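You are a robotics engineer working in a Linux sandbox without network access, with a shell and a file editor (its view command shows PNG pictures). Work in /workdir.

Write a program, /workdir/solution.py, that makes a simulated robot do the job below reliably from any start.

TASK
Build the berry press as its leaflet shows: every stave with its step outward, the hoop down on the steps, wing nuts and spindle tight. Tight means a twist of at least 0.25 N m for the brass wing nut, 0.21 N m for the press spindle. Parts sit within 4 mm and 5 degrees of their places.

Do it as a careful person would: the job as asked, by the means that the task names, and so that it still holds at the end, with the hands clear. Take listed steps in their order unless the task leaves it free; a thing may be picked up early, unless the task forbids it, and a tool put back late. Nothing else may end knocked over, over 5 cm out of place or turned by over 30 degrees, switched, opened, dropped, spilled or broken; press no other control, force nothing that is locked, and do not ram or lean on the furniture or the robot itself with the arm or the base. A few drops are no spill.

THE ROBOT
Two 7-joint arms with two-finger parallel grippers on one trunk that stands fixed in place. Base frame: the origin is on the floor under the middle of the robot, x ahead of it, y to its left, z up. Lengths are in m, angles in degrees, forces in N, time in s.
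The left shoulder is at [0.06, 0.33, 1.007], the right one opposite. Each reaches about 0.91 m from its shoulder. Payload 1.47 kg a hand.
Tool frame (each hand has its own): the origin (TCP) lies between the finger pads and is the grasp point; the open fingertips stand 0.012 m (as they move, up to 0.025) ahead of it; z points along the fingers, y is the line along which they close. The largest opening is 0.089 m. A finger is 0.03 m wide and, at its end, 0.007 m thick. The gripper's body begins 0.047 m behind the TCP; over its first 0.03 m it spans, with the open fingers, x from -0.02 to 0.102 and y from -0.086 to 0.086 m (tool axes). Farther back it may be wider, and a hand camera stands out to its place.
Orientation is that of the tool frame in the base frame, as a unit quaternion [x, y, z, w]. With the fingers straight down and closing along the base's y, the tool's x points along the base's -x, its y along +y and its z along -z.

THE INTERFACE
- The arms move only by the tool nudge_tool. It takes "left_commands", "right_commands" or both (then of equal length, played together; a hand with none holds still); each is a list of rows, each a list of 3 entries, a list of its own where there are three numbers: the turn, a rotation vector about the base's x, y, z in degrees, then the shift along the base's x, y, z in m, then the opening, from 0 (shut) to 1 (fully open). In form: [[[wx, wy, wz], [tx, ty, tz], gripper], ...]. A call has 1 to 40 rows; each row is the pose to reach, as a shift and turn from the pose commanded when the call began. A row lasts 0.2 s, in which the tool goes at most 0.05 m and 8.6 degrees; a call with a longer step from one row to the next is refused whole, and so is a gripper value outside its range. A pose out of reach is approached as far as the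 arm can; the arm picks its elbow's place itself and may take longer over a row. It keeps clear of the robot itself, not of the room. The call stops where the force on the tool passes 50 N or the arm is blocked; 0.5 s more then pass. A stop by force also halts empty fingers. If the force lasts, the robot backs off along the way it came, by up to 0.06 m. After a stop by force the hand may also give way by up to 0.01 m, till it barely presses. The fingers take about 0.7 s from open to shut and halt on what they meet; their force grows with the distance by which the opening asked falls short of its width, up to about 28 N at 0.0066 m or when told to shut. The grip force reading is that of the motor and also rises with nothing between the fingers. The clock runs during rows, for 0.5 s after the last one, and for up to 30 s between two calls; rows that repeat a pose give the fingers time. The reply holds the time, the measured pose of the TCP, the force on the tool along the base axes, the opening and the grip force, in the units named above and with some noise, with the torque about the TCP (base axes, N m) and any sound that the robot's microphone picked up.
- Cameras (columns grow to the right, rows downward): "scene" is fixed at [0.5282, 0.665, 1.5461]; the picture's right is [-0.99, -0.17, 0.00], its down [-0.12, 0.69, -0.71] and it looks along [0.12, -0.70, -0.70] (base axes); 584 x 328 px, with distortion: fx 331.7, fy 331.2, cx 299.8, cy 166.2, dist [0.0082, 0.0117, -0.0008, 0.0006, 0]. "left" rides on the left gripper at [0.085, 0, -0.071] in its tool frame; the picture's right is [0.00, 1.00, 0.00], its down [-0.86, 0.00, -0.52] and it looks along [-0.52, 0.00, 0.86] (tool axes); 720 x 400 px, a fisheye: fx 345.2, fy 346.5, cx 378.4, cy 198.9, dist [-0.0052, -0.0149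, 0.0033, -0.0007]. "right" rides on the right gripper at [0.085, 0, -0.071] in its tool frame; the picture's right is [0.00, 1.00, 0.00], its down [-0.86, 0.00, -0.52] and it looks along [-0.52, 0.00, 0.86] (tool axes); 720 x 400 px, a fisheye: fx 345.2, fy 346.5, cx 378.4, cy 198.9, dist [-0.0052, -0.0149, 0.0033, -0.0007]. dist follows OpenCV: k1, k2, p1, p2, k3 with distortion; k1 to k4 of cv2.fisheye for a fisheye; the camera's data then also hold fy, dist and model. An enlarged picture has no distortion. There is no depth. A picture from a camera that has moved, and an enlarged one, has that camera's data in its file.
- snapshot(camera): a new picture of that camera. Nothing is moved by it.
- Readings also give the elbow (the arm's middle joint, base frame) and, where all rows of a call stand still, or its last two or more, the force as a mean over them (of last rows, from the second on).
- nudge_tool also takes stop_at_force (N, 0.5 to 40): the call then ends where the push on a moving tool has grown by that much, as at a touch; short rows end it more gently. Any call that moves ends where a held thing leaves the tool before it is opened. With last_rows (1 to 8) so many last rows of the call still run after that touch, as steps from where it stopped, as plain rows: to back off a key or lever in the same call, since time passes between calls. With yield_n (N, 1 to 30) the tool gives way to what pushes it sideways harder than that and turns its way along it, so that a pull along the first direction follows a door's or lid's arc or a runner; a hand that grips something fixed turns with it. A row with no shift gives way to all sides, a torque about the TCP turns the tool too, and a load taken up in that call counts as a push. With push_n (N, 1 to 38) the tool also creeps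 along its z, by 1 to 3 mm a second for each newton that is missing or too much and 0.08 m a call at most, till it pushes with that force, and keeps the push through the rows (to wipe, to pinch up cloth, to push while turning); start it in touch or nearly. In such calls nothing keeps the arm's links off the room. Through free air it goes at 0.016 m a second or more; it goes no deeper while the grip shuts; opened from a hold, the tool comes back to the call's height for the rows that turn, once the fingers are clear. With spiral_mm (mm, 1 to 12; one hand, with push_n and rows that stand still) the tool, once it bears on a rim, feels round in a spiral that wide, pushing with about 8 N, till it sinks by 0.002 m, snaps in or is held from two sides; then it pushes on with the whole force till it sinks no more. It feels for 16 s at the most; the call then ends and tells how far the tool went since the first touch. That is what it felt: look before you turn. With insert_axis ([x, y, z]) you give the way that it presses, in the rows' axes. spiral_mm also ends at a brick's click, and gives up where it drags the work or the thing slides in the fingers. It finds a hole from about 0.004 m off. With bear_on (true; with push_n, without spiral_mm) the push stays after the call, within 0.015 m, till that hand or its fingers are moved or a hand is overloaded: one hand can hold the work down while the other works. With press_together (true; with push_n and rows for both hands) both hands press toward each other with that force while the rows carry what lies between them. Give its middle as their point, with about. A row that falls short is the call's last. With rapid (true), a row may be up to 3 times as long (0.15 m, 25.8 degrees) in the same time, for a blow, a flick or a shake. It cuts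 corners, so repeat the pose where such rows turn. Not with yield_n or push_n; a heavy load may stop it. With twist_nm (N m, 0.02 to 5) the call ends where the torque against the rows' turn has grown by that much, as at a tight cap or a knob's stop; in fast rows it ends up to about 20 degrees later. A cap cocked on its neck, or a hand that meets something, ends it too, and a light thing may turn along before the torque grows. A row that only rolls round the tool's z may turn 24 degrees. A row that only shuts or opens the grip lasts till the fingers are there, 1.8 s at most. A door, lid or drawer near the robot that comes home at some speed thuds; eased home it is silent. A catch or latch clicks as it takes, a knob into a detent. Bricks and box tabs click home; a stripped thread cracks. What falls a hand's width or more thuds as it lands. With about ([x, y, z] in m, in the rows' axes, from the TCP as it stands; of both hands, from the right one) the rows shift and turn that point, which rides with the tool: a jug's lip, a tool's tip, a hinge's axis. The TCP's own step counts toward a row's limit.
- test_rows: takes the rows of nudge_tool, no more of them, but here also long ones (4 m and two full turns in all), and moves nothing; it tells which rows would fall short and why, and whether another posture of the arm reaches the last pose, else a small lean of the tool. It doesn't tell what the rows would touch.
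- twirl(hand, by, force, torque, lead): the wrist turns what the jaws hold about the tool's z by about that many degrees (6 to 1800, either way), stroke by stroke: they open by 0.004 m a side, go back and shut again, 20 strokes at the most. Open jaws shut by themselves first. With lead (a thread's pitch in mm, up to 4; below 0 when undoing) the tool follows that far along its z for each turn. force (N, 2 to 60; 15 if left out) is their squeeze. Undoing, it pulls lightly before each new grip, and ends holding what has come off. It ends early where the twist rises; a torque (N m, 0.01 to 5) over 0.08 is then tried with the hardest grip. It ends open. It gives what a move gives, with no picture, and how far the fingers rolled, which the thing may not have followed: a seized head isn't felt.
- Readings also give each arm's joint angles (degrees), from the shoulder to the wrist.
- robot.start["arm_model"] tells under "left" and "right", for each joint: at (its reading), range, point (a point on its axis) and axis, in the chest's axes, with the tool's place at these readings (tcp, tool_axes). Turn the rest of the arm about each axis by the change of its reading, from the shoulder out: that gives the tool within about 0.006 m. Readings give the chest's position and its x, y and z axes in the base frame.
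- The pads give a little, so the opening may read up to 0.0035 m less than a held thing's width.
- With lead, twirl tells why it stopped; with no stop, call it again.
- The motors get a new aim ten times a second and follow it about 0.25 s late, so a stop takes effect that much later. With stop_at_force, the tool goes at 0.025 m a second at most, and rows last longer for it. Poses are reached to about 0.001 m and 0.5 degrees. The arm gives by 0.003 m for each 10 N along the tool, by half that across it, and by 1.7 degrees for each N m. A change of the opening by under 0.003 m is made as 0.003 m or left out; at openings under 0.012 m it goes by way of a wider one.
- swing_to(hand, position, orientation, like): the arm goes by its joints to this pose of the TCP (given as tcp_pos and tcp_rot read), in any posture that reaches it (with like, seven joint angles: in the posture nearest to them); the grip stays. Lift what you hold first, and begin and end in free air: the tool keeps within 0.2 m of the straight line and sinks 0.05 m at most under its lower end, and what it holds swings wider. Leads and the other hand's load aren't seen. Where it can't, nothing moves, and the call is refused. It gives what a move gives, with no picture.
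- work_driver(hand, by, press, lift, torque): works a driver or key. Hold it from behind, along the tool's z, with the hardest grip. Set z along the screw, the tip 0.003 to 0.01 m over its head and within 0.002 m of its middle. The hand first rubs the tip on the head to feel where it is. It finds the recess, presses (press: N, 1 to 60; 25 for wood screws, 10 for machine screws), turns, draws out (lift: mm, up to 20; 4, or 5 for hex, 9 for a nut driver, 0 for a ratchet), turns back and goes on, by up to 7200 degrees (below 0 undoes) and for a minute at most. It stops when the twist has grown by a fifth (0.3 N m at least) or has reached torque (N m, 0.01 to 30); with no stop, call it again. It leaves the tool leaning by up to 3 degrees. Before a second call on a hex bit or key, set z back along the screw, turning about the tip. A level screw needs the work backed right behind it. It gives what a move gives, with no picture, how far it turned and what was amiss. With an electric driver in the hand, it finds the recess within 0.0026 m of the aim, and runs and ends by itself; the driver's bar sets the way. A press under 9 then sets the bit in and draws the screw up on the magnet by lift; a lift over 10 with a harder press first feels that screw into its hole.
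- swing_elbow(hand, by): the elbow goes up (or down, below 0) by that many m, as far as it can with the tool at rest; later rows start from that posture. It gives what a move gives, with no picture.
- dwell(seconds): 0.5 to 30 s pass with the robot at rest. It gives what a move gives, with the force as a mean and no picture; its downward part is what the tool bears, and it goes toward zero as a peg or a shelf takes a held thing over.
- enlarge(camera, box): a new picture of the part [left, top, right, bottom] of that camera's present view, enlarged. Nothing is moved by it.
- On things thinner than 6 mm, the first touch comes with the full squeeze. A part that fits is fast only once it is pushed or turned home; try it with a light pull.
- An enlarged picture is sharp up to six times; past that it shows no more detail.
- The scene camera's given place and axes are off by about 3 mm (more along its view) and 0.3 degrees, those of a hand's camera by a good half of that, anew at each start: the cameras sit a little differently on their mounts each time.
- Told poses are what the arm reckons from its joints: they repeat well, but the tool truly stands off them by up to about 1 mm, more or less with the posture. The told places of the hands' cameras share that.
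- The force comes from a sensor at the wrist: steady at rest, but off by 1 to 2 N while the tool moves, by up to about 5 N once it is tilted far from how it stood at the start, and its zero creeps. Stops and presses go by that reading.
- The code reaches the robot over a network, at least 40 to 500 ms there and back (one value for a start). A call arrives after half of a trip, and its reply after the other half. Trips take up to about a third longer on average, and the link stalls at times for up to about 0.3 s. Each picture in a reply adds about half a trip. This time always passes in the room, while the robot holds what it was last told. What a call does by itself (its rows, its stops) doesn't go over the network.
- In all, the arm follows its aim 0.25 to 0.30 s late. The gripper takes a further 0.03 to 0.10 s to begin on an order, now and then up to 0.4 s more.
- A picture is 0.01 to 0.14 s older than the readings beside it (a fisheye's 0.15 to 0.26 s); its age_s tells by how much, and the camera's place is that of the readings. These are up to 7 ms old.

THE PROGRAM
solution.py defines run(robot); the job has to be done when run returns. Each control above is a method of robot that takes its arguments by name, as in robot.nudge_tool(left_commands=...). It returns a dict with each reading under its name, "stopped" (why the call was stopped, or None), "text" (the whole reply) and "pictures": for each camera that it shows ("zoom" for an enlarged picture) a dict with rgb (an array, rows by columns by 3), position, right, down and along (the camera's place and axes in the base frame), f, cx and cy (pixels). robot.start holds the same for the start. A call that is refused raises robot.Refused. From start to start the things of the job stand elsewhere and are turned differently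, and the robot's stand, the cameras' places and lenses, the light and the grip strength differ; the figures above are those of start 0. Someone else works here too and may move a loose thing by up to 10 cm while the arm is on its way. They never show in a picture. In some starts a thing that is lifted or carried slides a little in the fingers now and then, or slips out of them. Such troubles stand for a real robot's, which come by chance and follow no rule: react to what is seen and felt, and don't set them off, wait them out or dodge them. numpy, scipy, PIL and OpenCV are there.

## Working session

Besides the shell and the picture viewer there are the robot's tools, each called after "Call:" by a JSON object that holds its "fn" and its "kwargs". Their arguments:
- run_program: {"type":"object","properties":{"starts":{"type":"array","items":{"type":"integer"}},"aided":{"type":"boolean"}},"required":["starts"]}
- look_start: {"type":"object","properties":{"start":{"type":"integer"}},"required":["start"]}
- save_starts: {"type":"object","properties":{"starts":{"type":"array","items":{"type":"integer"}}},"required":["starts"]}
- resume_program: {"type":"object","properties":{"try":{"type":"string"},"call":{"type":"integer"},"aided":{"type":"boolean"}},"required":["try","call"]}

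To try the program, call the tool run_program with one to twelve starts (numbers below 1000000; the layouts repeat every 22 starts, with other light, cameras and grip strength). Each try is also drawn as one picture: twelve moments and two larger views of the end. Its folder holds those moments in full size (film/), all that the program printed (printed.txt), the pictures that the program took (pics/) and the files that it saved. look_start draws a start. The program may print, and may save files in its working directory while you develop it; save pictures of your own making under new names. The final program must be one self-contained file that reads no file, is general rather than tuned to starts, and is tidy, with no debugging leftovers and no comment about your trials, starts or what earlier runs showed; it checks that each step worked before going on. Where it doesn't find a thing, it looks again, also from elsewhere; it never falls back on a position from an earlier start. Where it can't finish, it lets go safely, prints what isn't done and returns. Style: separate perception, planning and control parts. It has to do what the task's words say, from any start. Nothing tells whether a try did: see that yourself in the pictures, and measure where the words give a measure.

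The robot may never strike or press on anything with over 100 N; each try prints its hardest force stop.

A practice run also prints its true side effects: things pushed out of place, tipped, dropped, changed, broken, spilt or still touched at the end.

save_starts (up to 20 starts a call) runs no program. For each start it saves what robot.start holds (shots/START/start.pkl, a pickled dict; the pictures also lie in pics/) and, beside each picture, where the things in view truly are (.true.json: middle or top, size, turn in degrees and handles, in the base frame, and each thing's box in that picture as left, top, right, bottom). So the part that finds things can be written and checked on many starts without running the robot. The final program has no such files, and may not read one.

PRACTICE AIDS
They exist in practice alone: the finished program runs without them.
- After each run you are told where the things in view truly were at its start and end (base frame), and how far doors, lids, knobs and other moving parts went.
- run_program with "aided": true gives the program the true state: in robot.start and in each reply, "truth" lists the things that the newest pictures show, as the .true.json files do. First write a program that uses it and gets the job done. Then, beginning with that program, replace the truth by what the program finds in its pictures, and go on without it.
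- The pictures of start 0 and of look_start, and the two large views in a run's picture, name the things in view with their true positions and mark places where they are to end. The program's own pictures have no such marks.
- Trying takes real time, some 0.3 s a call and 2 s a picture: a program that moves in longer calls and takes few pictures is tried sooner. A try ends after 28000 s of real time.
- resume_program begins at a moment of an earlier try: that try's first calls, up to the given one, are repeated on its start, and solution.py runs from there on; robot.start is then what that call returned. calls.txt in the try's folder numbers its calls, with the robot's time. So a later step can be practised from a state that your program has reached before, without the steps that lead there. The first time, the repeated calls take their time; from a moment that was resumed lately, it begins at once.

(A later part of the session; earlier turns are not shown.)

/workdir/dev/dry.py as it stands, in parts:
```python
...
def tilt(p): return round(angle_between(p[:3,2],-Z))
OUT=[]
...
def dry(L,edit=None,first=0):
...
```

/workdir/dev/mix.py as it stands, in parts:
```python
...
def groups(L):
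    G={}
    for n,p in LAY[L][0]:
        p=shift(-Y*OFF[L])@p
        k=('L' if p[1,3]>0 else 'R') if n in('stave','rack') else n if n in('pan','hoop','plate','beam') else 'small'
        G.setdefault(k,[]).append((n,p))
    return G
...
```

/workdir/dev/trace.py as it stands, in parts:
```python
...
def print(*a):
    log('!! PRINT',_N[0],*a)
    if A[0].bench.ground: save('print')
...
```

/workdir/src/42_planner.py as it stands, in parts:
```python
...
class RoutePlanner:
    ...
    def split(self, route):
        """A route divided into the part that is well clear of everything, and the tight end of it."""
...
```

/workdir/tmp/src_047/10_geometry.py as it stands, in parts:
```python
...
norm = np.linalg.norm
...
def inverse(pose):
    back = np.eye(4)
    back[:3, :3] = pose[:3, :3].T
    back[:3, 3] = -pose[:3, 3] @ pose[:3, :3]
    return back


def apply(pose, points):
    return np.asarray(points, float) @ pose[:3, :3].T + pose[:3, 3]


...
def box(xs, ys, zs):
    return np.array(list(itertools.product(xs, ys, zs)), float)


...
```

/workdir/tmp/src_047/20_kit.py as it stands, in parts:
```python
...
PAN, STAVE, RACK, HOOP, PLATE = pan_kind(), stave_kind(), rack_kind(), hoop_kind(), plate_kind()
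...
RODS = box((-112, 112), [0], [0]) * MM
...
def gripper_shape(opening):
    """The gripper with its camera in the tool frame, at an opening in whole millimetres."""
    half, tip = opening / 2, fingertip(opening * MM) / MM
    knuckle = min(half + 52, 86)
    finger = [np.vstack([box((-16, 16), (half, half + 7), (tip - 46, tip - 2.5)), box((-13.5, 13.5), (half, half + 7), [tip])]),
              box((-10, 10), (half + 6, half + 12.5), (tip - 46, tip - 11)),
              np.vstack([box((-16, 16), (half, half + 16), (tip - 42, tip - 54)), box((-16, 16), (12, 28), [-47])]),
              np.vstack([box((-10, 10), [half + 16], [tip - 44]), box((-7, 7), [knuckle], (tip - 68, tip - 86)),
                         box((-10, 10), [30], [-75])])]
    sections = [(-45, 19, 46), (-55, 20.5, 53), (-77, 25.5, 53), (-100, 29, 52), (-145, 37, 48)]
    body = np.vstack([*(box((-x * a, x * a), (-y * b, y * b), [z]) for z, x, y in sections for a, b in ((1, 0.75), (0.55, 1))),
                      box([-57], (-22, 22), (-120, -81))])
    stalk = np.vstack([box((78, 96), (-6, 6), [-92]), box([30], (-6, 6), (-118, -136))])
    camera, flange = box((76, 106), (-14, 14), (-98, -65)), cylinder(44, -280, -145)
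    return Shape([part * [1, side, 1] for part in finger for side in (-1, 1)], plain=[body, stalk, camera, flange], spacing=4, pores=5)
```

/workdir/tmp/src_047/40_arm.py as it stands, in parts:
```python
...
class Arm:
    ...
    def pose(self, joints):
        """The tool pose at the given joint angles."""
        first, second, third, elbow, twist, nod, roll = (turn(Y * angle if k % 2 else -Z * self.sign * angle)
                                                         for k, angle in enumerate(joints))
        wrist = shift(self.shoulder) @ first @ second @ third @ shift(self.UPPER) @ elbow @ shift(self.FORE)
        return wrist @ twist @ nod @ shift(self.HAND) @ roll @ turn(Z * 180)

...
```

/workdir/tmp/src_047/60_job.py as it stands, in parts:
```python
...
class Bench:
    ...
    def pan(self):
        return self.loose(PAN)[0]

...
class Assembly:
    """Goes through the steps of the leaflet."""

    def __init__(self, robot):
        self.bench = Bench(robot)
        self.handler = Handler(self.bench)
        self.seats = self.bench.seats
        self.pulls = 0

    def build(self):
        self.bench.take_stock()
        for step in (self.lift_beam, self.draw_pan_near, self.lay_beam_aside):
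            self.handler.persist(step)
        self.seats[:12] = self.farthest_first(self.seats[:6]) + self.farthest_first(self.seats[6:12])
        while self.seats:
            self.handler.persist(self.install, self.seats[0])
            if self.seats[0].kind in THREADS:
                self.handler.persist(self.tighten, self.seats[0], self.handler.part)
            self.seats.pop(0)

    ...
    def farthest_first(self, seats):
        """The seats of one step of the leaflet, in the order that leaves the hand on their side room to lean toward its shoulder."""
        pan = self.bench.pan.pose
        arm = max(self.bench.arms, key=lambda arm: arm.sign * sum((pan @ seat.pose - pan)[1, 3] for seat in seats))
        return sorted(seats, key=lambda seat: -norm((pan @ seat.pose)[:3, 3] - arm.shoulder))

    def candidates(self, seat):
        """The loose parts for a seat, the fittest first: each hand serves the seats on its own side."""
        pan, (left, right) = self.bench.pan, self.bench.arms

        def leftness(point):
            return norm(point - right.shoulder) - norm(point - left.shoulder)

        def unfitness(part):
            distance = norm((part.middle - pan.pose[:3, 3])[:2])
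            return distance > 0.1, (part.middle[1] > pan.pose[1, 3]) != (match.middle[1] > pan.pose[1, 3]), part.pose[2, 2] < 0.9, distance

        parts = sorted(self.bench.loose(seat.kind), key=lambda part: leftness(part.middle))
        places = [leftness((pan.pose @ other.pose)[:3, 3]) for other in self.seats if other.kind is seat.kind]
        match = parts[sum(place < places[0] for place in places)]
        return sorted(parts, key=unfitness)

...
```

View /workdir/tmp/m.png

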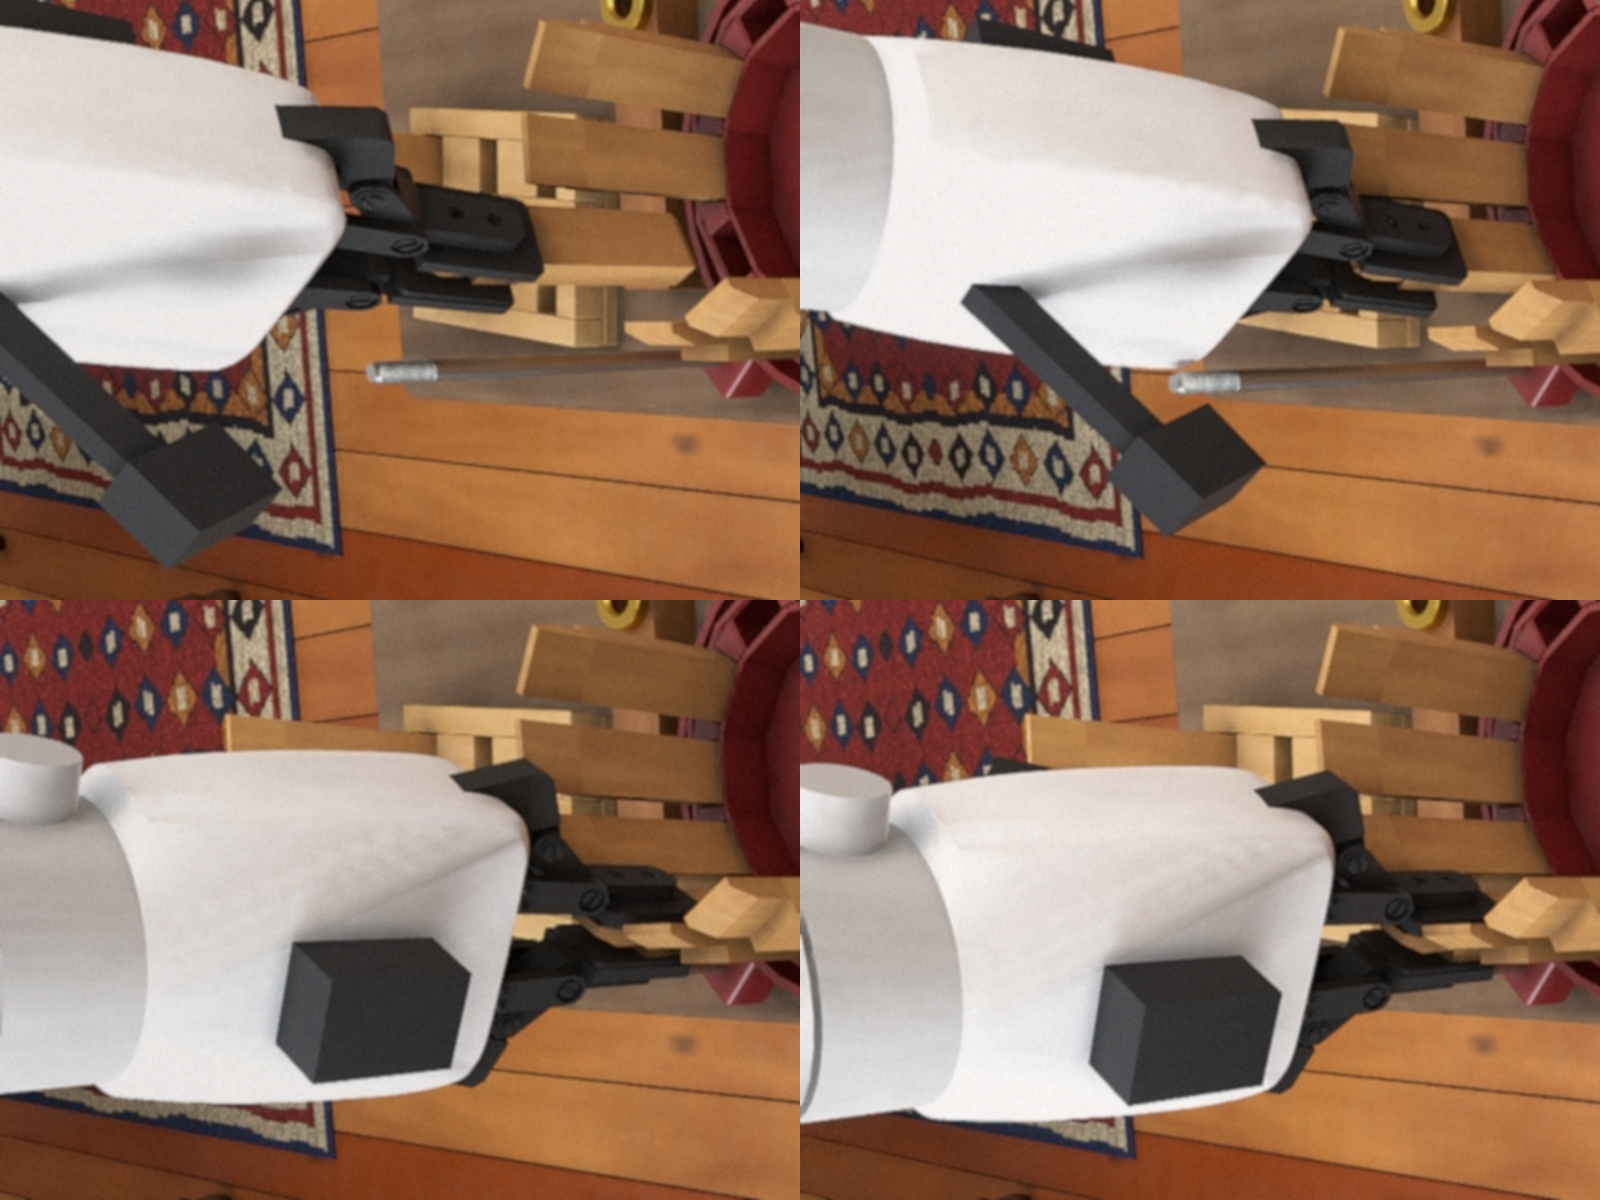

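```bash
cd /workdir && cat > tmp/rodstat.py <<'E'
import re,glob,numpy as np
P=r'\((-?[\d.]+) (-?[\d.]+) (-?[\d.]+) y(-?[\d.]+) t(-?[\d.]+)\)'
rows=[]
for f in sorted(glob.glob('runs/*/log.txt')):
    L=open(f).read().split('\n'); pan=None; held=None
    for i,l in enumerate(L):
        m=re.search('register pan '+P,l)
        if m: pan=list(map(float,m.groups()))
        m=re.search(r'held (\w+) '+P,l)
        if m and pan and 'register' in ' '.join(L[i-3:i]): held=(m.group(1),list(map(float,m.groups()[1:])),i)
        m=re.search(r"nudge (\w) \d+ \{'stop_at_force': 5\} "+P,l)
        if m and held and i-held[2]==2 and held[0]=='stave':
            x,y,z,yaw,t=map(float,m.groups()[1:])
            for s in (1,-1):
                r=np.array(pan[:2])+s*112*np.array([np.cos(np.radians(pan[3])),np.sin(np.radians(pan[3]))])-[x,y]
                if np.linalg.norm(r)<90:
                    c,sn=np.cos(np.radians(yaw)),np.sin(np.radians(yaw))
                    rows.append((round(r@[c,sn]),round(r@[-sn,c]),round(z-911,1),t,'spiral' in L[i+1],f[5:-8]))
            if 'spiral' in L[i+1] and (not rows or rows[-1][-1]!=f[5:-8] or not rows[-1][4]): print('other spiral',f,l[:90])
import pickle; pickle.dump(rows,open('tmp/rod.pkl','wb'))
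print(len(rows))
for r in sorted(rows):
    if r[4]: print(r)
print('no spiral, near')
import collections
C=collections.Counter((round(r[0]/4)*4,round(abs(r[1])/4)*4,round(r[2]/4)*4,round(r[3]/7.5)*7.5) for r in rows if not r[4] and np.hypot(r[0],r[1])<60)
for k in sorted(C): print(k,C[k])
E
python tmp/rodstat.py
```

```text
other spiral runs/019_start39/log.txt #223 t515 nudge l 16 {'stop_at_force': 5} (668.9 84.9 864.3 y-74.5 t1.8) F -0.2 0.3 0.3 M 
other spiral runs/020_start49/log.txt #63 t154 nudge l 14 {'stop_at_force': 5} (664.8 112.7 866.3 y-37.8 t0.1) F 0.0 0.5 0.2 M -
other spiral runs/020_start49/log.txt #69 t182 nudge l 14 {'stop_at_force': 5} (664.8 112.8 865.3 y-37.8 t0.3) F -0.1 1.0 0.5 M 
other spiral runs/020_start49/log.txt #75 t209 nudge l 14 {'stop_at_force': 5} (665.2 113.6 865.0 y-38.2 t0.4) F -0.3 0.6 0.4 M 
other spiral runs/020_start49/log.txt #81 t237 nudge l 14 {'stop_at_force': 5} (665.3 112.6 864.8 y-38.1 t0.5) F -0.2 0.4 0.1 M 
other spiral runs/020_start49/log.txt #106 t313 nudge l 14 {'stop_at_force': 5} (664.5 113.2 867.8 y-40.4 t8.6) F 0.2 0.5 0.6 M 
other spiral runs/020_start49/log.txt #112 t341 nudge l 14 {'stop_at_force': 5} (665.3 112.5 867.2 y-40.8 t8.2) F -0.1 0.9 0.3 M
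other spiral runs/020_start49/log.txt #118 t368 nudge l 15 {'stop_at_force': 5} (667.3 111.2 866.3 y-42.1 t8.3) F 0.1 0.9 0.5 M 
other spiral runs/021_start55/log.txt #278 t662 nudge l 14 {'stop_at_force': 5} (665.9 79.6 863.8 y-71.2 t1.3) F 0.3 0.0 0.5 M -
other spiral runs/023_start70/log.txt #206 t471 nudge l 15 {'stop_at_force': 5} (674.4 83.4 861.7 y-78.9 t3.0) F 0.2 1.5 1.1 M 0
other spiral runs/023_start71/log.txt #195 t429 nudge l 15 {'stop_at_force': 5} (669.8 67.4 864.1 y-76.5 t1.8) F 0.5 -0.8 1.1 M 
other spiral runs/023_start72/log.txt #112 t255 nudge r 14 {'stop_at_force': 5} (539.9 40.1 861.1 y-72.4 t1.5) F 0.1 -1.5 1.5 M 
other spiral runs/023_start74/log.txt #371 t877 nudge r 14 {'stop_at_force': 5} (549.7 16.9 869.2 y134.8 t0.7) F -0.2 -0.1 0.4 M
other spiral runs/025_start86/log.txt #112 t258 nudge r 13 {'stop_at_force': 5} (579.9 24.8 867.8 y-78.4 t2.1) F 0.5 0.1 -0.1 M 
other spiral runs/027_start89/log.txt #244 t553 nudge r 14 {'stop_at_force': 5} (557.8 -95.6 860.1 y-40.1 t0.4) F -1.1 -0.1 1.0 
other spiral runs/028_start115/log.txt #232 t540 nudge l 15 {'stop_at_force': 5} (677.7 67.9 863.3 y104.7 t1.3) F 0.0 -0.4 -0.1 M
other spiral runs/030_start138/log.txt #199 t439 nudge l 14 {'stop_at_force': 5} (671.1 82.4 863.1 y-73.7 t1.9) F -1.3 1.3 1.1 M 
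other spiral runs/030_start146/log.txt #128 t272 nudge r 15 {'stop_at_force': 5} (535.3 -11.2 864.8 y-81.7 t2.9) F 0.2 0.8 -0.1 M
other spiral runs/033_start187/log.txt #201 t456 nudge l 14 {'stop_at_force': 5} (675.0 62.6 867.6 y-81.2 t1.2) F 0.0 0.8 0.8 M 0
other spiral runs/033_start206/log.txt #69 t177 nudge l 14 {'stop_at_force': 5} (651.2 104.0 864.8 y-46.0 t0.7) F 0.2 0.2 0.2 M 0
other spiral runs/037_start323/log.txt #253 t578 nudge r 14 {'stop_at_force': 5} (564.0 -111.7 847.2 y-37.0 t0.4) F -0.5 0.2 0.9 
other spiral runs/044_start9/log.txt #230 t554 nudge l 14 {'stop_at_force': 5} (669.7 27.2 861.3 y-75.1 t0.6) F 0.5 -0.1 -0.7 M
1054
(-86, -10, -49.7, 0.7, True, '021_start59')
(-84, -10, -50.2, 0.3, True, '028_start120')
(-83, -10, -50.8, 0.2, True, '020_start55')
(-83, -10, -50.0, 0.3, True, '043_start19')
(-80, -11, -48.5, 0.7, True, '023_start74')
(-80, -10, -46.4, 0.7, True, '036_start284')
(-79, 10, -51.2, 0.3, True, '020_start45')
(-79, 10, -51.0, 0.2, True, '023_start76')
(-78, -12, -45.8, 2.6, True, '022_start77')
(-78, -10, -43.5, 0.3, True, '044_start12')
(-78, 10, -50.3, 0.8, True, '020_start55')
(-75, -10, -60.0, 0.5, True, '043_start16')
(-75, -10, -51.3, 0.6, True, '043_start19')
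(-74, 10, -51.1, 0.0, True, '033_start220')
(-33, -38, -51.3, 0.3, True, '019_start36')
(-32, -39, -27.3, 8.3, True, '020_start45')
(-30, 38, -51.0, 0.2, True, '031_start171')
(-30, 39, -64.9, 0.1, True, '028_start116')
(-29, -39, -46.7, 0.2, True, '043_start16')
(-29, -39, -46.4, 1.0, True, '043_start16')
(-29, -39, -46.2, 1.5, True, '043_start16')
(-29, -38, -47.3, 0.7, True, '043_start16')
(-29, -38, -46.9, 0.5, True, '043_start16')
(-27, 38, -62.5, 7.1, True, '032_start184')
(26, -40, -51.0, 7.2, True, '051_start494')
(26, -39, -56.8, 6.8, True, '021_start60')
(27, 39, -47.2, 0.1, True, '051_start537')
(28, -40, -63.8, 8.6, True, '019_start40')
(28, -39, -47.3, 0.7, True, '023_start71')
(28, 39, -47.2, 0.3, True, '027_start91')
(28, 39, -46.7, 0.1, True, '051_start522')
(28, 39, -45.8, 0.6, True, '030_start145')
(28, 39, -45.7, 2.5, True, '051_start494')
(28, 40, -47.3, 0.3, True, '036_start275')
(28, 40, -47.0, 0.9, True, '051_start478')
(28, 40, -46.1, 0.1, True, '022_start69')
(29, -40, -61.8, 9.2, True, '019_start40')
(29, 38, -46.3, 0.2, True, '051_start494')
(29, 39, -46.8, 0.1, True, '031_start156')
(29, 39, -46.7, 0.2, True, '032_start179')
(29, 39, -46.6, 0.0, True, '033_start190')
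(29, 39, -46.6, 0.1, True, '044_start9')
(29, 39, -46.3, 0.1, True, '023_start76')
(30, -39, -46.9, 0.1, True, '051_start478')
(30, 39, -48.8, 2.2, True, '051_start494')
(30, 39, -46.8, 0.4, True, '043_start9')
(30, 39, -45.4, 0.4, True, '051_start517')
(32, -39, -39.3, 5.3, True, '030_start137')
(32, -39, -37.2, 5.7, True, '030_start137')
(32, 39, -46.5, 1.2, True, '036_start279')
(33, 39, -49.3, 0.2, True, '037_start307')
(34, -39, -62.2, 0.2, True, '030_start137')
(34, 39, -50.4, 0.1, True, '033_start193')
(71, -10, -51.7, 14.9, True, '019_start36')
(86, 10, -48.4, 7.6, True, '021_start63')
(88, -10, -52.6, 15.0, True, '043_start16')
no spiral, near
(-40, 40, -76, 37.5) 1
(-40, 40, -68, 15.0) 1
(-36, 40, -68, 0.0) 2
(-36, 40, -68, 7.5) 3
(-32, 36, -68, 0.0) 1
(-32, 40, -92, 0.0) 1
(-32, 40, -68, 0.0) 73
(-32, 40, -64, 0.0) 3
(-28, 40, -68, 0.0) 100
(-28, 40, -68, 7.5) 25
(-28, 40, -64, 0.0) 8
(-28, 40, -64, 7.5) 9
(-28, 40, -56, 0.0) 2
(-24, 40, -68, 7.5) 19
(-24, 40, -64, 7.5) 3
(-24, 40, -56, 7.5) 1
(-24, 40, -48, 7.5) 1
(24, 40, -68, 7.5) 12
(24, 40, -64, 7.5) 1
(28, 40, -68, 7.5) 4
(28, 40, -64, 7.5) 4
(28, 40, -56, 7.5) 1
(32, 40, -68, 0.0) 178
(32, 40, -68, 7.5) 1
(32, 40, -64, 0.0) 9
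(32, 40, -60, 0.0) 2
(32, 40, -56, 0.0) 1
(32, 40, -52, 0.0) 1
(36, 40, -72, 7.5) 3
(36, 40, -68, 0.0) 7
(36, 40, -68, 7.5) 13
(36, 40, -64, 0.0) 1
(36, 40, -64, 7.5) 1
(36, 40, -48, 0.0) 1
(44, 40, -72, 45.0) 1
```

```bash
cd /workdir && cmp solution.py tmp/solution_049.py && diff -rq src tmp/src_047; cat dev/dry.py; cat dev/mix.py | head -40; grep -n "sections = \|def farthest_first" src/*.py; nproc
```

```text
"""planner-only dry run: python dev/dry.py LAYOUT..."""
import glob,sys,pickle,time,traceback,os
for f in sorted(glob.glob('/workdir/src/[1-9]*.py')): exec(compile(open(f).read(),f,'exec'))
KINDS={k.name:k for k in (PAN,STAVE,RACK,HOOP,PLATE,TUBE,BOARD,BEAM,NUT,SPINDLE)}
def tilt(p): return round(angle_between(p[:3,2],-Z))
OUT=[]
def print(*a): OUT.append('\n  !!'+' '.join(map(str,a))[:90])
def put(h,p,q=None):
    r=h.readings; r[h.side+'_tcp_pos']=p[:3,3]; r[h.side+'_tcp_rot']=Rotation.from_matrix(p[:3,:3]).as_quat(); h.aim=p
    if q is not None: r[h.side+'_joint angles']=q
    if h.load: h.load.pose=p@h.hold
def play(h,poses,**o):
    for p in poses:
        q=h.arm.posture(p,h.reading('joint angles')[6]); put(h,p,q and q.joints)
        if q is None: OUT.append('UNREACH')
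    h.readings[h.side+'_opening']=h.width or W[0]
W=[0]; Hand.play=play; Hand.look=lambda *a:None; Hand.swing=lambda h,q:(put(h,h.arm.pose(q),q),OUT.append('swing'))
_feel=Hand.feel; Hand.feel=lambda h,t,f,beyond=0:_feel(h,t,f)
refit=lambda *a:1; Bench.watch=lambda *a:None; Bench.measure=lambda *a:True
def fit_seated(t,place,*a): t.pose=frame(place[:3,3],t.pose[:3,1],Z); return 1
Hand.screw=lambda *a:True
def locate(b,part,places,e=0):
    place=places[0]
    hand=min((h for h in b.hands if not h.load),key=lambda h:norm(place-h.arm.shoulder)); b.views_over(b.use(hand.arm),[(max(place[0],.46),place[1])])
Bench.locate=locate
_g=Handler.grasp
def grasp(s,part,t):
    W[0]=t.grasp.width; own=hand_points(t.grasp.width,t.grasp.opening); R=s.bench.relief(part)
    if t.cost>4 or part.kind is PAN or s.ferrying: OUT.append('%s:%s%.1f/%d>%d/r%d,%d%s'%('F-'*s.ferrying+part.kind.name[:3],'LR'[t.arm.sign<0],t.cost,tilt(t.start@t.grasp.tool),tilt(t.end@t.grasp.tool),*(R.clearance(apply(p@t.grasp.tool,own)) for p in(t.start,t.end)),'/w%d'%(t.grasp.width*1000)*(t.grasp.width!=part.kind.grips[0][2])))
    return _g(s,part,t)
Handler.grasp=grasp
_fe=Handler.ferry; Handler.ferrying=0; Handler.ATTEMPTS=4
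def ferry(s,*a):
    s.ferrying=1
    try: _fe(s,*a)
    finally: s.ferrying=0
Handler.ferry=ferry
class R: Refused=KeyError
def dry(L,edit=None,first=0):
    R.start={'chest position':[0,0,1.007],'pictures':{'left':1,'right':1}}
    for s in('left','right'): R.start.update({s+'_tcp_pos':[0,0,0],s+'_tcp_rot':[0,0,0,1],s+'_opening':.0888,s+'_ft_force':[0,0,0]})
    A=Assembly(R); b=A.bench; th,inl,h=pickle.load(open(f'/workdir/tmp/W_{L:02d}.pkl','rb')); b.ground=Ground.__new__(Ground); b.ground.inland,b.ground.heights=inl,h
    b.things=[Thing(KINDS[n],p) for n,p in th]; b.take_stock=lambda:None
    for h in b.hands: p=b.rest_pose(h); put(h,p,h.arm.posture(p).joints)
    if edit: edit(A)
    t0=time.process_time(); OUT.clear()
    try: A.build(); A.withdraw()
    except (Setback,Impasse) as e: print('FAILED',e,A.seats[0].name)
    except Exception: traceback.print_exc()
    sys.stdout.write('L%d %ds pan%s rod%d %s\n'%(L,time.process_time()-t0,(*(b.pan.pose[:2,3]*1000).astype(int).tolist(),int(heading(b.pan.pose[:3,0]))),1000*max(min(norm((r-a.shoulder)[:2]) for a in b.arms) for r in apply(b.pan.pose,RODS)),' '.join(k for k,_ in itertools.groupby(OUT)))); sys.stdout.flush()
    return A
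if __name__=='__main__' and 'dry' in sys.argv[0]:
    for L in sys.argv[1:]: dry(int(L))
"""planner-only runs on layouts mixed from the known ones: python dev/mix.py SEED..."""
import sys; ARGS=sys.argv[1:]; sys.argv=['x']
exec(open('/workdir/dev/dry.py').read())
OFF={}
LAY={L:pickle.load(open(f'/workdir/tmp/W_{L:02d}.pkl','rb')) for L in range(22)}
for L,(th,inl,h) in LAY.items(): OFF[L]=round((-.75+.004*np.nonzero(inl[100]>0)[0].max()-.374)/.05)*.05
def groups(L):
    G={}
    for n,p in LAY[L][0]:
        p=shift(-Y*OFF[L])@p
        k=('L' if p[1,3]>0 else 'R') if n in('stave','rack') else n if n in('pan','hoop','plate','beam') else 'small'
        G.setdefault(k,[]).append((n,p))
    return G
def mixed(seed):
    rng=np.random.default_rng(seed); base=rng.integers(22); _,inl,h=LAY[base]; g=Ground.__new__(Ground); g.inland,g.heights=inl,h
    for _ in range(100):
        T=[]
        for k in('pan','small','L','R','beam','hoop','plate'):
            for _ in range(40):
                grp=groups(rng.integers(22))[k]; c=next((p for n,p in grp if n in('rack','board')),grp[0][1])[:3,3]
                d=shift(c+[*rng.normal(0,.008,2),0]+Y*OFF[base])@turn(Z*rng.normal(0,3))@shift(-c)
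                new=[Thing(KINDS[n],d@p) for n,p in grp]; Rl=Relief(g,T)
                if all(Rl.rise(apply(t.pose,t.shape.skin[::5])*[1,1,0]+Z*(TABLE+.004),3)<0 and g.from_edge(t.middle)>.012 for t in new): T+=new; break
            else: break
        else: return [(t.kind.name,t.pose) for t in T],inl,h
if ARGS:
    for s in map(int,ARGS):
        if not os.path.exists(f'/workdir/tmp/W_{s}.pkl'): pickle.dump(mixed(s),open(f'/workdir/tmp/W_{s}.pkl','wb'))
        dry(s)
src/20_kit.py:189:    sections = [(-45, 19, 46), (-55, 20.5, 53), (-77, 25.5, 53), (-100, 29, 52), (-145, 37, 48)]
src/60_job.py:418:    def farthest_first(self, seats):
2
```

```bash
cd /workdir && cat > dev/dry_rod.py <<'E'
import sys; ARGS=sys.argv[1:]; sys.argv=['x']
exec(open('/workdir/dev/dry.py').read())
_ins=Assembly.insert
def insert(s,hand,seat,place,entry):
    if seat.kind is STAVE:
        tool=s.bench.pan.pose@place@inverse(hand.hold)
        r=min(apply(inverse(tool)@s.bench.pan.pose,RODS+Z*.162),key=norm)*1000
        OUT.append('%s%s'%(seat.name[6:],hand.side[0])+('(%d)'%r[0])*int(abs(r[0])<55)+('t%d'%tilt(tool))*(tilt(tool)>0))
    _ins(s,hand,seat,place,entry)
Assembly.insert=insert
for L in ARGS: dry(int(L))
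E
export OMP_NUM_THREADS=1; (python dev/dry_rod.py 16 11 > tmp/a.txt & python dev/dry_rod.py 10 4 > tmp/b.txt; wait); cat tmp/a.txt tmp/b.txt
python - <<'E'
import re
p='/workdir/src/20_kit.py'; s=open(p).read()
s=s.replace("""                      box([-57], (-22, 22), (-120, -81))])""","""                      box([-57], (-22, 22), (-120, -81)), box((-23, 27), (-40, 40), [-46])])""")
open(p,'w').write(s)
p='/workdir/src/60_job.py'; s=open(p).read()
a=s.index("    def farthest_first"); b=s.index("    def candidates")
s=s[:a]+'''    def hardest_first(self, seats):
        """The seats of one step of the leaflet, first those at which the hand needs the room of a neighbour.

        At the far ones it has to lean toward its shoulder; at those beside a rod it has to keep away from that.
        """
        pan = self.bench.pan.pose
        arm = max(self.bench.arms, key=lambda arm: arm.sign * sum((pan @ seat.pose - pan)[1, 3] for seat in seats))

        def ease(seat):
            distance = norm(((pan @ seat.pose)[:3, 3] - arm.shoulder)[:2])
            return -max(distance, self.HANDY), norm(RODS - seat.pose[:3, 3], axis=1).min().round(3), -distance

        return sorted(seats, key=ease)

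'''+s[b:]
s=s.replace("self.farthest_first(","self.hardest_first(")
s=s.replace('''    """Goes through the steps of the leaflet."""

''','''    """Goes through the steps of the leaflet."""

    HANDY = 0.62

''')
open(p,'w').write(s)
E
sed -i 's/farthest_first/hardest_first/' dev/trace.py
(python dev/dry_rod.py 16 11 > tmp/a.txt & python dev/dry_rod.py 10 4 > tmp/b.txt; wait); cat tmp/a.txt tmp/b.txt
```

```text
L16 44s pan(602, -75, -45) rod644 pan:R2.2/15>15/r20,20 1l 6r 2l 5r sta:L4.8/7>7/r5,5 3l(33)t7 sta:L4.1/0>0/r5,3 4l(28) 12lt7 sta:L4.7/15>15/r20,3 11lt15 sta:R5.2/8>7/r5,3 10r(33)t7 9r(33) 8rt8 7r win:R6.4/30>30/r20,5 F-win:R7.4/15>15/r8,12/w44 spi:R5.8/11>75/r20,8/w13
L11 34s pan(605, 40, -65) rod650 pan:R5.3/23>23/r20,12 1l 2l sta:L5.0/7>8/r5,3 3l(33)t8 6l 4l(43)t7 5l 12l 11l sta:L5.2/8>8/r5,5 10l(33)t8 9r(43)t7 8rt7 7r F-spi:R11.0/29>45/r12,20/w25 spi:R5.7/18>67/r20,8/w13
L10 30s pan(599, -66, -62) rod613 pan:R1.5/0>0/r20,20 1l 2l 6r sta:L5.0/7>8/r3,5 3l(33)t8 5l 4l(28) 12lt7 11r sta:R4.4/7>8/r5,5 10r(33)t8 9r(43)t7 8rt7 7r win:R6.8/37>37/r8,5 spi:R6.2/11>75/r8,8/w13
L4 28s pan(603, 65, -59) rod670 pan:R3.4/15>15/r20,20 1l 2l sta:L4.2/8>8/r5,5 3l(33)t8 6l 4l(43)t7 5l 12l 11l(52)t15 sta:L4.9/0>0/r5,3 10l(28) 9r(43)t7 8rt15 7r pla:R4.1/15>15/r20,3 win:R4.3/7>7/r20,5 spi:R6.2/26>60/r12,5/w13
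L16 123s pan(602, -75, -45) rod644 pan:R2.2/15>15/r20,20 1l 6r 2l 5r sta:L6.0/15>15/r3,3 3l(-38)t15 F-sta:L1.5/0>0/r5,20 F-sta:L0.7/0>0/r20,20 
  !!FAILED a step did not come off stave 4
L11 41s pan(605, 40, -65) rod650 pan:R5.3/23>23/r20,12 1l 3lt23 4l(43)t7 2l 5l 6l 12l 11l sta:L7.7/8>8/r8,3 10l(33)t8 9r(43)t7 8rt7 7r F-spi:R11.0/29>45/r12,20/w25 spi:R5.7/18>67/r20,8/w13
L10 32s pan(599, -66, -62) rod613 pan:R1.5/0>0/r20,20 1l 2l 6r sta:L5.2/15>15/r5,5 3l(-38)t15 4l(43)t7 5l 12lt7 11r sta:R4.8/15>15/r8,3 10r(-38)t15 9r(43)t7 8rt7 7r win:R8.1/37>37/r3,5 spi:R6.6/11>75/r8,8/w13
L4 39s pan(603, 65, -59) rod670 pan:R3.4/15>15/r20,20 1l 3l(-47)t15 4l(43)t7 2l 5lt7 6l 12l 11l(52)t15 sta:L9.9/60>60/r12,3 10lt60 9r(43)t7 8rt15 7r pla:R4.1/15>15/r20,3 win:R4.3/7>7/r20,5 spi:R6.2/26>60/r12,5/w13
```

```bash
cd /workdir && cp tmp/src_047/20_kit.py src/20_kit.py && python - <<'E'
p='/workdir/src/60_job.py'; s=open(p).read()
a=s.index("    def hardest_first"); b=s.index("    def candidates")
s=s[:a]+'''    def hardest_first(self, seats):
        """The seats of one step of the leaflet, first those at which the hand needs the room of a neighbour.

        At the far ones it has to lean toward its shoulder; at those beside a rod it has to keep away from that.
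        """
        pan, arms = self.bench.pan.pose, self.bench.arms
        own = max(arms, key=lambda arm: arm.sign * sum((pan @ seat.pose - pan)[1, 3] for seat in seats))

        def ease(seat):
            place = (pan @ seat.pose)[:3, 3]
            handy = any(norm((place - arm.shoulder)[:2]) < self.UPRIGHT_REACH for arm in arms)
            return handy * norm(RODS - seat.pose[:3, 3], axis=1).min().round(3), -norm(place - own.shoulder)

        return sorted(seats, key=ease)

'''+s[b:]
s=s.replace("    HANDY = 0.62\n","    UPRIGHT_REACH = 0.645\n")
open(p,'w').write(s)
E
diff -r src tmp/src_047; export OMP_NUM_THREADS=1; (python dev/dry_rod.py 16 0 1 2 3 4 5 6 7 8 9 > tmp/a.txt & python dev/dry_rod.py 10 11 12 13 14 15 17 18 19 20 21 > tmp/b.txt; wait); cat tmp/a.txt tmp/b.txt | sed 's/ \(F-\)\?\(win\|spi\|pla\|hoo\|tub\|bea\):[^ ]*//g'
```

```text
diff -r src/60_job.py tmp/src_047/60_job.py
356,357d355
<     UPRIGHT_REACH = 0.645
< 
368c366
<         self.seats[:12] = self.hardest_first(self.seats[:6]) + self.hardest_first(self.seats[6:12])
---
>         self.seats[:12] = self.farthest_first(self.seats[:6]) + self.farthest_first(self.seats[6:12])
420,433c418,422
<     def hardest_first(self, seats):
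<         """The seats of one step of the leaflet, first those at which the hand needs the room of a neighbour.
< 
<         At the far ones it has to lean toward its shoulder; at those beside a rod it has to keep away from that.
<         """
<         pan, arms = self.bench.pan.pose, self.bench.arms
<         own = max(arms, key=lambda arm: arm.sign * sum((pan @ seat.pose - pan)[1, 3] for seat in seats))
< 
<         def ease(seat):
<             place = (pan @ seat.pose)[:3, 3]
<             handy = any(norm((place - arm.shoulder)[:2]) < self.UPRIGHT_REACH for arm in arms)
<             return handy * norm(RODS - seat.pose[:3, 3], axis=1).min().round(3), -norm(place - own.shoulder)
< 
<         return sorted(seats, key=ease)
---
>     def farthest_first(self, seats):
>         """The seats of one step of the leaflet, in the order that leaves the hand on their side room to lean toward its shoulder."""
>         pan = self.bench.pan.pose
>         arm = max(self.bench.arms, key=lambda arm: arm.sign * sum((pan @ seat.pose - pan)[1, 3] for seat in seats))
>         return sorted(seats, key=lambda seat: -norm((pan @ seat.pose)[:3, 3] - arm.shoulder))
L16 41s pan(602, -75, -45) rod644 pan:R2.2/15>15/r20,20 1l 3lt22 4l(43)t8 2l 5r 6r 12lt7 sta:L4.7/15>15/r20,3 11lt15 sta:R5.2/8>7/r5,3 10r(33)t7 9r(33) 8rt8 7r
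L0 44s pan(599, -45, -54) rod635 pan:R4.7/15>15/r20,3 1l 3l(-47)t15 4l(43)t7 2l 5l 6r 12lt8 11r sta:R5.2/0>0/r5,3 10r(28) 9r(33) 8rt8 7r
L1 45s pan(602, -46, -52) rod640 pan:R4.7/15>15/r20,3 1l 3lt22 4l(33) 2l 5lt7 6r 12l 11r sta:R5.2/8>7/r5,3 10r(33)t7 9r(43)t8 8rt8 7r
L2 33s pan(599, 39, -55) rod663 pan:R3.5/15>15/r20,20 3lt23 4l(43)t7 2l 5lt7 1l 6r 12l 11l sta:R5.3/0>0/r5,3 10r(28) 9r(43)t7 8rt8 7r
L3 23s pan(601, 16, -52) rod661 pan:R4.8/30>30/r20,20 3l(-52)t15 4l(43)t7 2l 5lt7 1l 6r 12l 11r sta:R5.3/0>0/r5,3 10r(28) 9r(33) 8rt7 7r
L4 26s pan(603, 65, -59) rod670 pan:R3.4/15>15/r20,20 3l(-47)t15 4l(43)t7 2l 5lt7 1l 6l 12l 11l(52)t15 sta:L4.9/0>0/r5,3 10l(28) 9r(43)t7 8rt15 7r
L5 30s pan(607, 52, -57) rod671 pan:R3.8/15>15/r20,20 3l(-52)t15 4l(43)t7 2l 5lt8 1l 6r 12l 11l sta:R5.5/0>0/r5,2 10r(28) 9r(43)t7 8rt7 7r
L6 28s pan(603, 59, -53) rod679 pan:R4.9/30>30/r20,20 3l(-52)t15 4l(43)t8 2l 5lt8 1l 6r 12l 11l sta:R5.3/0>0/r5,3 10r(28) 9r(43)t8 8rt7 7r
L7 30s pan(606, 58, -64) rod660 pan:R4.9/30>30/r20,8 3l(-52)t15 4l(43)t7 2l 5lt7 1l 6l 12l 11l sta:R5.5/0>0/r5,3 10r(28) 9r(43)t7 8rt7 7r
L8 28s pan(599, 51, -54) rod670 pan:R5.1/30>30/r20,12 3l(-47)t15 4l(43)t7 2l 5lt7 1l 6l 12l 11l sta:R5.2/0>0/r5,3 10r(28) 9r(43)t7 8rt8 7r
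L9 38s pan(646, -45, -62) rod664 pan:R1.6/0>0/r20,20 1lt15 2l sta:L4.3/8>7/r5,5 3l(33)t7 4l(43)t8 5l 6r sta:R5.1/22>22/r5,8 12rt22 11r sta:R5.4/0>0/r5,3 10r(28) 9r(43)t8 8rt15 7l
L10 28s pan(599, -66, -62) rod613 pan:R1.5/0>0/r20,20 1l 2l sta:L5.0/7>8/r3,5 3l(33)t8 4l(33) 5l 6r 12lt7 11r sta:R4.4/7>8/r5,5 10r(33)t8 9r(43)t7 8rt7 7r
L11 31s pan(605, 40, -65) rod650 pan:R5.3/23>23/r20,12 1l 3lt23 4l(43)t7 2l 5l 6l 12l 11l sta:L5.2/8>8/r5,5 10l(33)t8 9r(43)t7 8rt7 7r
L12 26s pan(603, 41, -55) rod668 pan:R4.9/30>30/r20,20 3l(-52)t15 4l(43)t7 2l 5lt7 1l 6r 12l 11l sta:R5.4/0>0/r5,3 10r(28) 9r(33) 8rt7 7r
L13 25s pan(598, 66, -53) rod678 pan:R4.8/30>30/r20,20 3l(-47)t15 4l(43)t7 2l 5l 1l 6r 12l 11l sta:R5.4/0>0/r5,3 10r(28) 9r(43)t7 8rt7 7r
L14 25s pan(599, 7, -49) rod662 pan:R2.4/15>15/r20,20 3l(-47)t15 4l(33) 2l 5lt7 1l 6r 12l 11r sta:R5.4/0>0/r5,3 10r(28) 9r(43)t7 8rt7 7r
L15 52s pan(604, -57, -49) rod644 pan:R3.2/7>7/r20,12 1l 3l(-47)t15 4l(33) 2l 5l 6r 12lt8 11r sta:R4.7/0>0/r8,3 10r(28) 9r(43)t8 8rt8 7r
L17 29s pan(602, 56, -55) rod674 pan:R4.9/30>30/r20,20 3l(-52)t15 4l(43)t8 2l 5lt8 1l 6l 12l 11l sta:R5.3/0>0/r5,3 10r(28) 9r(43)t8 8rt8 7r
L18 29s pan(602, 58, -54) rod675 pan:R5.0/30>30/r20,20 3l(-52)t15 4l(43)t7 2l 5l 1l 6r 12l 11l sta:R5.3/0>0/r5,3 10r(28) 9r(43)t8 8rt8 7r
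L19 24s pan(603, -53, -50) rod642 pan:R3.4/15>15/r20,8 1l 3l(-52)t15 4l(43)t7 2l 5l 6r 12lt8 11r sta:R5.2/7>8/r5,3 10r(33)t8 9r(43)t7 8rt8 7r
L20 27s pan(605, 33, -63) rod650 pan:R5.5/30>30/r20,5 1l 3l(-52)t15 4l(43)t8 2l 5l 6r 12l 11l sta:R5.1/8>7/r5,5 10r(33)t7 9r(43)t8 8rt8 7r
L21 27s pan(603, -51, -67) rod612 pan:R2.4/15>15/r20,20 1l 2l sta:L5.0/8>7/r5,5 3l(33)t7 4l(43)t8 5l 6r 12lt8 11r sta:R5.4/8>7/r5,3 10r(33)t7 9r(43)t8 8rt8 7r
```

```bash
cd /workdir && python - <<'E'
p='/workdir/src/20_kit.py'; s=open(p).read()
s=s.replace("""                      box([-57], (-22, 22), (-120, -81))])""","""                      box([-57], (-22, 22), (-120, -81)), box([23], (-40, 40), [-46])])""")
open(p,'w').write(s)
E
export OMP_NUM_THREADS=1; (python dev/dry_rod.py 0 2 3 4 5 6 > tmp/a.txt & python dev/dry_rod.py 7 9 13 14 15 16 > tmp/b.txt; wait); cat tmp/a.txt tmp/b.txt | sed 's/ \(F-\)\?\(win\|spi\|pla\|hoo\|tub\|bea\|pan\):[^ ]*//g'; grep -n "^class Arm" -A95 src/*.py | cut -d- -f3- | cut -c1-150
```

```text
L0 47s pan(599, -45, -54) rod635 1l 3l(-47)t15 4l(43)t7 2l 5l 6r 12lt8 11r sta:R5.7/7>8/r5,2 10r(-33)t8 9r(43)t7 8rt8 7r
L2 38s pan(599, 39, -55) rod663 3lt23 4l(43)t7 2l 5lt7 1l 6r 12l 11l sta:R8.5/0>0/r5,1 10r(28) 9r(43)t7 8rt8 7r
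L3 23s pan(601, 16, -52) rod661 3l(-52)t15 4l(43)t7 2l 5lt7 1l 6r 12l 11r sta:R5.3/8>8/r5,3 10r(-33)t8 9r(43)t7 8rt7 7r
L4 32s pan(603, 65, -59) rod670 3l(-47)t15 4l(43)t7 2l 5lt7 1l 6l 12l 11l(52)t15 sta:L8.1/0>0/r5,1 10l(28) 9r(43)t7 8rt15 7r
L5 36s pan(607, 52, -57) rod671 3l(-52)t15 4l(43)t7 2l 5lt8 1l 6r 12l 11l sta:R8.5/0>0/r5,1 10r(28) 9r(43)t7 8rt7 7r
L6 38s pan(603, 59, -53) rod679 3l(-52)t15 4l(43)t8 2l 5lt8 1l 6r 12l 11l sta:L9.4/52>53/r12,3 10l(-50)t53 9r(43)t8 8rt7 7r
L7 33s pan(606, 58, -64) rod660 3l(-52)t15 4l(43)t7 2l 5lt7 1l 6l 12l 11l sta:L4.8/8>8/r5,3 10l(33)t8 9r(43)t7 8rt7 7r
L9 41s pan(646, -45, -62) rod664 1lt15 2l sta:L4.3/8>7/r5,5 3l(33)t7 4l(43)t8 5l 6r sta:R5.1/22>22/r5,8 12rt22 11r sta:R8.6/0>0/r5,1 10r(28) 9r(43)t8 8rt15 7l
L13 34s pan(598, 66, -53) rod678 3l(-47)t15 4l(43)t7 2l 5l 1l 6r 12l 11l sta:L10.0/53>52/r12,2 10l(-50)t52 9r(43)t7 8rt7 7r
L14 27s pan(599, 7, -49) rod662 3l(-47)t15 4l(33) 2l 5lt7 1l 6r 12l 11r sta:R5.6/8>8/r5,3 10r(33)t8 9r(43)t7 8rt7 7r
L15 52s pan(604, -57, -49) rod644 1l 3l(-47)t15 4l(33) 2l 5l 6r 12lt8 11r sta:R5.1/8>7/r5,3 10r(33)t7 9r(43)t8 8rt8 7r
L16 42s pan(602, -75, -45) rod644 1l 3lt22 4l(43)t8 2l 5r 6r 12lt7 sta:L4.7/15>15/r20,3 11lt15 sta:R5.2/8>7/r5,3 10r(33)t7 9r(43)t8 8rt8 7r
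src/40_arm.py:18:class Arm:
    """The kinematics of one arm."""

    UPPER = np.array([0.0525, 0, 0.293])
    FORE = np.array([-0.0775, 0, 0.3425])
    HAND = np.array([-0.076, 0, 0.2468])
    ROLLS = np.arange(-168.0, 169, 4)
    UNROLL = turns(Z, -ROLLS - 180)
    STRAIGHT = 22.9
    LEAST_BEND = 17

    def __init__(self, side, chest):
        self.sign = 1 if side == "left" else -1
        self.shoulder = np.asarray(chest) + [0.06, 0.33 * self.sign, 0]

    def pose(self, joints):
        """The tool pose at the given joint angles."""
        first, second, third, elbow, twist, nod, roll = (turn(Y * angle if k % 2 else -Z * self.sign * angle)
                                                         for k, angle in enumerate(joints))
        wrist = shift(self.shoulder) @ first @ second @ third @ shift(self.UPPER) @ elbow @ shift(self.FORE)
        return wrist @ twist @ nod @ shift(self.HAND) @ roll @ turn(Z * 180)

    def posture(self, pose, roll=None):
        """The easiest elbow-up posture for a tool pose, if need be with the last joint near `roll`; None if out of reach."""
        hands = pose[:3, :3] @ self.UNROLL
        reach = pose[:3, 3] - hands @ self.HAND - self.shoulder
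        length, toward = norm(reach, axis=1), unit(reach)
        upper, fore = norm(self.UPPER), norm(self.FORE)
        bend = np.degrees(np.arccos(np.clip((length ** 2 - upper ** 2 - fore ** 2) / (2 * upper * fore), -1, 1)))
        if bend.max() < self.LEAST_BEND:
            return None
        unbend = turns(Y, -bend - self.STRAIGHT)
        sine, _, cosine = unit(unbend @ self.UPPER + self.FORE).T
        hinge = hands[:, :, 1]
        along = (hinge * toward).sum(1)
        across = unit(hinge - along[:, None] * toward)
        share = -cosine * along / (np.abs(sine) * np.sqrt(1 - along ** 2) + 1e-9)
        possible = (np.abs(share) < 1) & (bend > self.LEAST_BEND) & (bend < 145)
        if roll is not None:
            possible &= np.abs(-self.sign * self.ROLLS - roll) < 70
        best = None
        for branch in (-1, 1):
            swivel = share[:, None] * across + branch * np.sqrt(np.abs(1 - share ** 2))[:, None] * np.cross(toward, across)
            forearm = cosine[:, None] * toward + np.abs(sine)[:, None] * swivel
            under = (toward - cosine[:, None] * forearm) / sine[:, None]
            elbow_axis = np.cross(forearm, under)
            twist = np.degrees(np.arctan2(-(hinge * under).sum(1), (hinge * elbow_axis).sum(1)))
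            nod = np.degrees(np.arctan2(-(hands[:, :, 0] * forearm).sum(1), (hands[:, :, 2] * forearm).sum(1)))
            lean = np.degrees(np.arccos(np.clip((elbow_axis * unit(np.cross(Z, toward))).sum(1), -1, 1)))
            strain = ((lean / 50) ** 2 + (twist / 90) ** 2 + (self.ROLLS / 150) ** 4 + (20 / (bend + 1e-6)) ** 3
                      + (twist / 45) ** 2 * np.exp(-(nod / 20) ** 2) + 3 * ramp(nod, 25, 0))
            strain[~possible | (lean > 75) | (np.abs(twist) > 140) | (nod < -85) | (nod > 160)] = np.inf
            k = strain.argmin()
            if strain[k] < (best.strain if best else np.inf):
                upper_arm = np.column_stack([under[k], elbow_axis[k], forearm[k]]) @ unbend[k]
                joints = np.array([*self._shoulder_angles(upper_arm), bend[k] + self.STRAIGHT, twist[k], nod[k], self.ROLLS[k]])
                joints[::2] *= -self.sign
                best = Posture(joints, strain[k], self.shoulder + upper_arm @ self.UPPER, self.shoulder + reach[k])
        return best

    def inward(self, pose):
        return unit((self.shoulder + 0.4 * X - pose[:3, 3]) * [1, 1, 0])

    def reaches(self, pose):
        return bool(self.posture(pose) or self.posture(shift(self.inward(pose) * 4 * MM) @ pose))

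    def within_reach(self, pose):
        """The pose, drawn in toward the shoulder as far as it takes to reach it."""
        return next(filter(self.posture, (shift(self.inward(pose) * pull) @ pose for pull in np.arange(0, 0.3, 0.004))), pose)

    def leaned_into_reach(self, pose, depth, most=20):
        """The pose, leaned toward the shoulder about a point `depth` under it as far as it takes to reach it."""
        pivot, axis = shift(pose[:3, 3] - Z * depth), np.cross(Z, unit((self.shoulder - pose[:3, 3]) * [1, 1, 0]))
        return next(filter(self.posture, (pivot @ turn(axis * lean) @ inverse(pivot) @ pose for lean in np.arange(0, most, 0.7))), pose)

    @staticmethod
    def _shoulder_angles(upper_arm):
        first, third = heading(upper_arm[:, 2]), heading(upper_arm[2] * [-1, 1, 0])
        second = angle_between(upper_arm[:, 2], Z)
        if abs(first) + abs(third) > 180:
            return wrapped(first + 180), -second, wrapped(third + 180)
        return first, second, third


def easiest(arms, poses):
    """The arm, and the one of the tool poses, at which there is the least strain."""
    def strain(choice):
        postures = [choice[0].posture(lifted(choice[1], height)) for height in (0, 0.05)]
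        return sum(posture.strain if posture else 100 for posture in postures)

    return min(itertools.product(arms, poses), key=strain)
```

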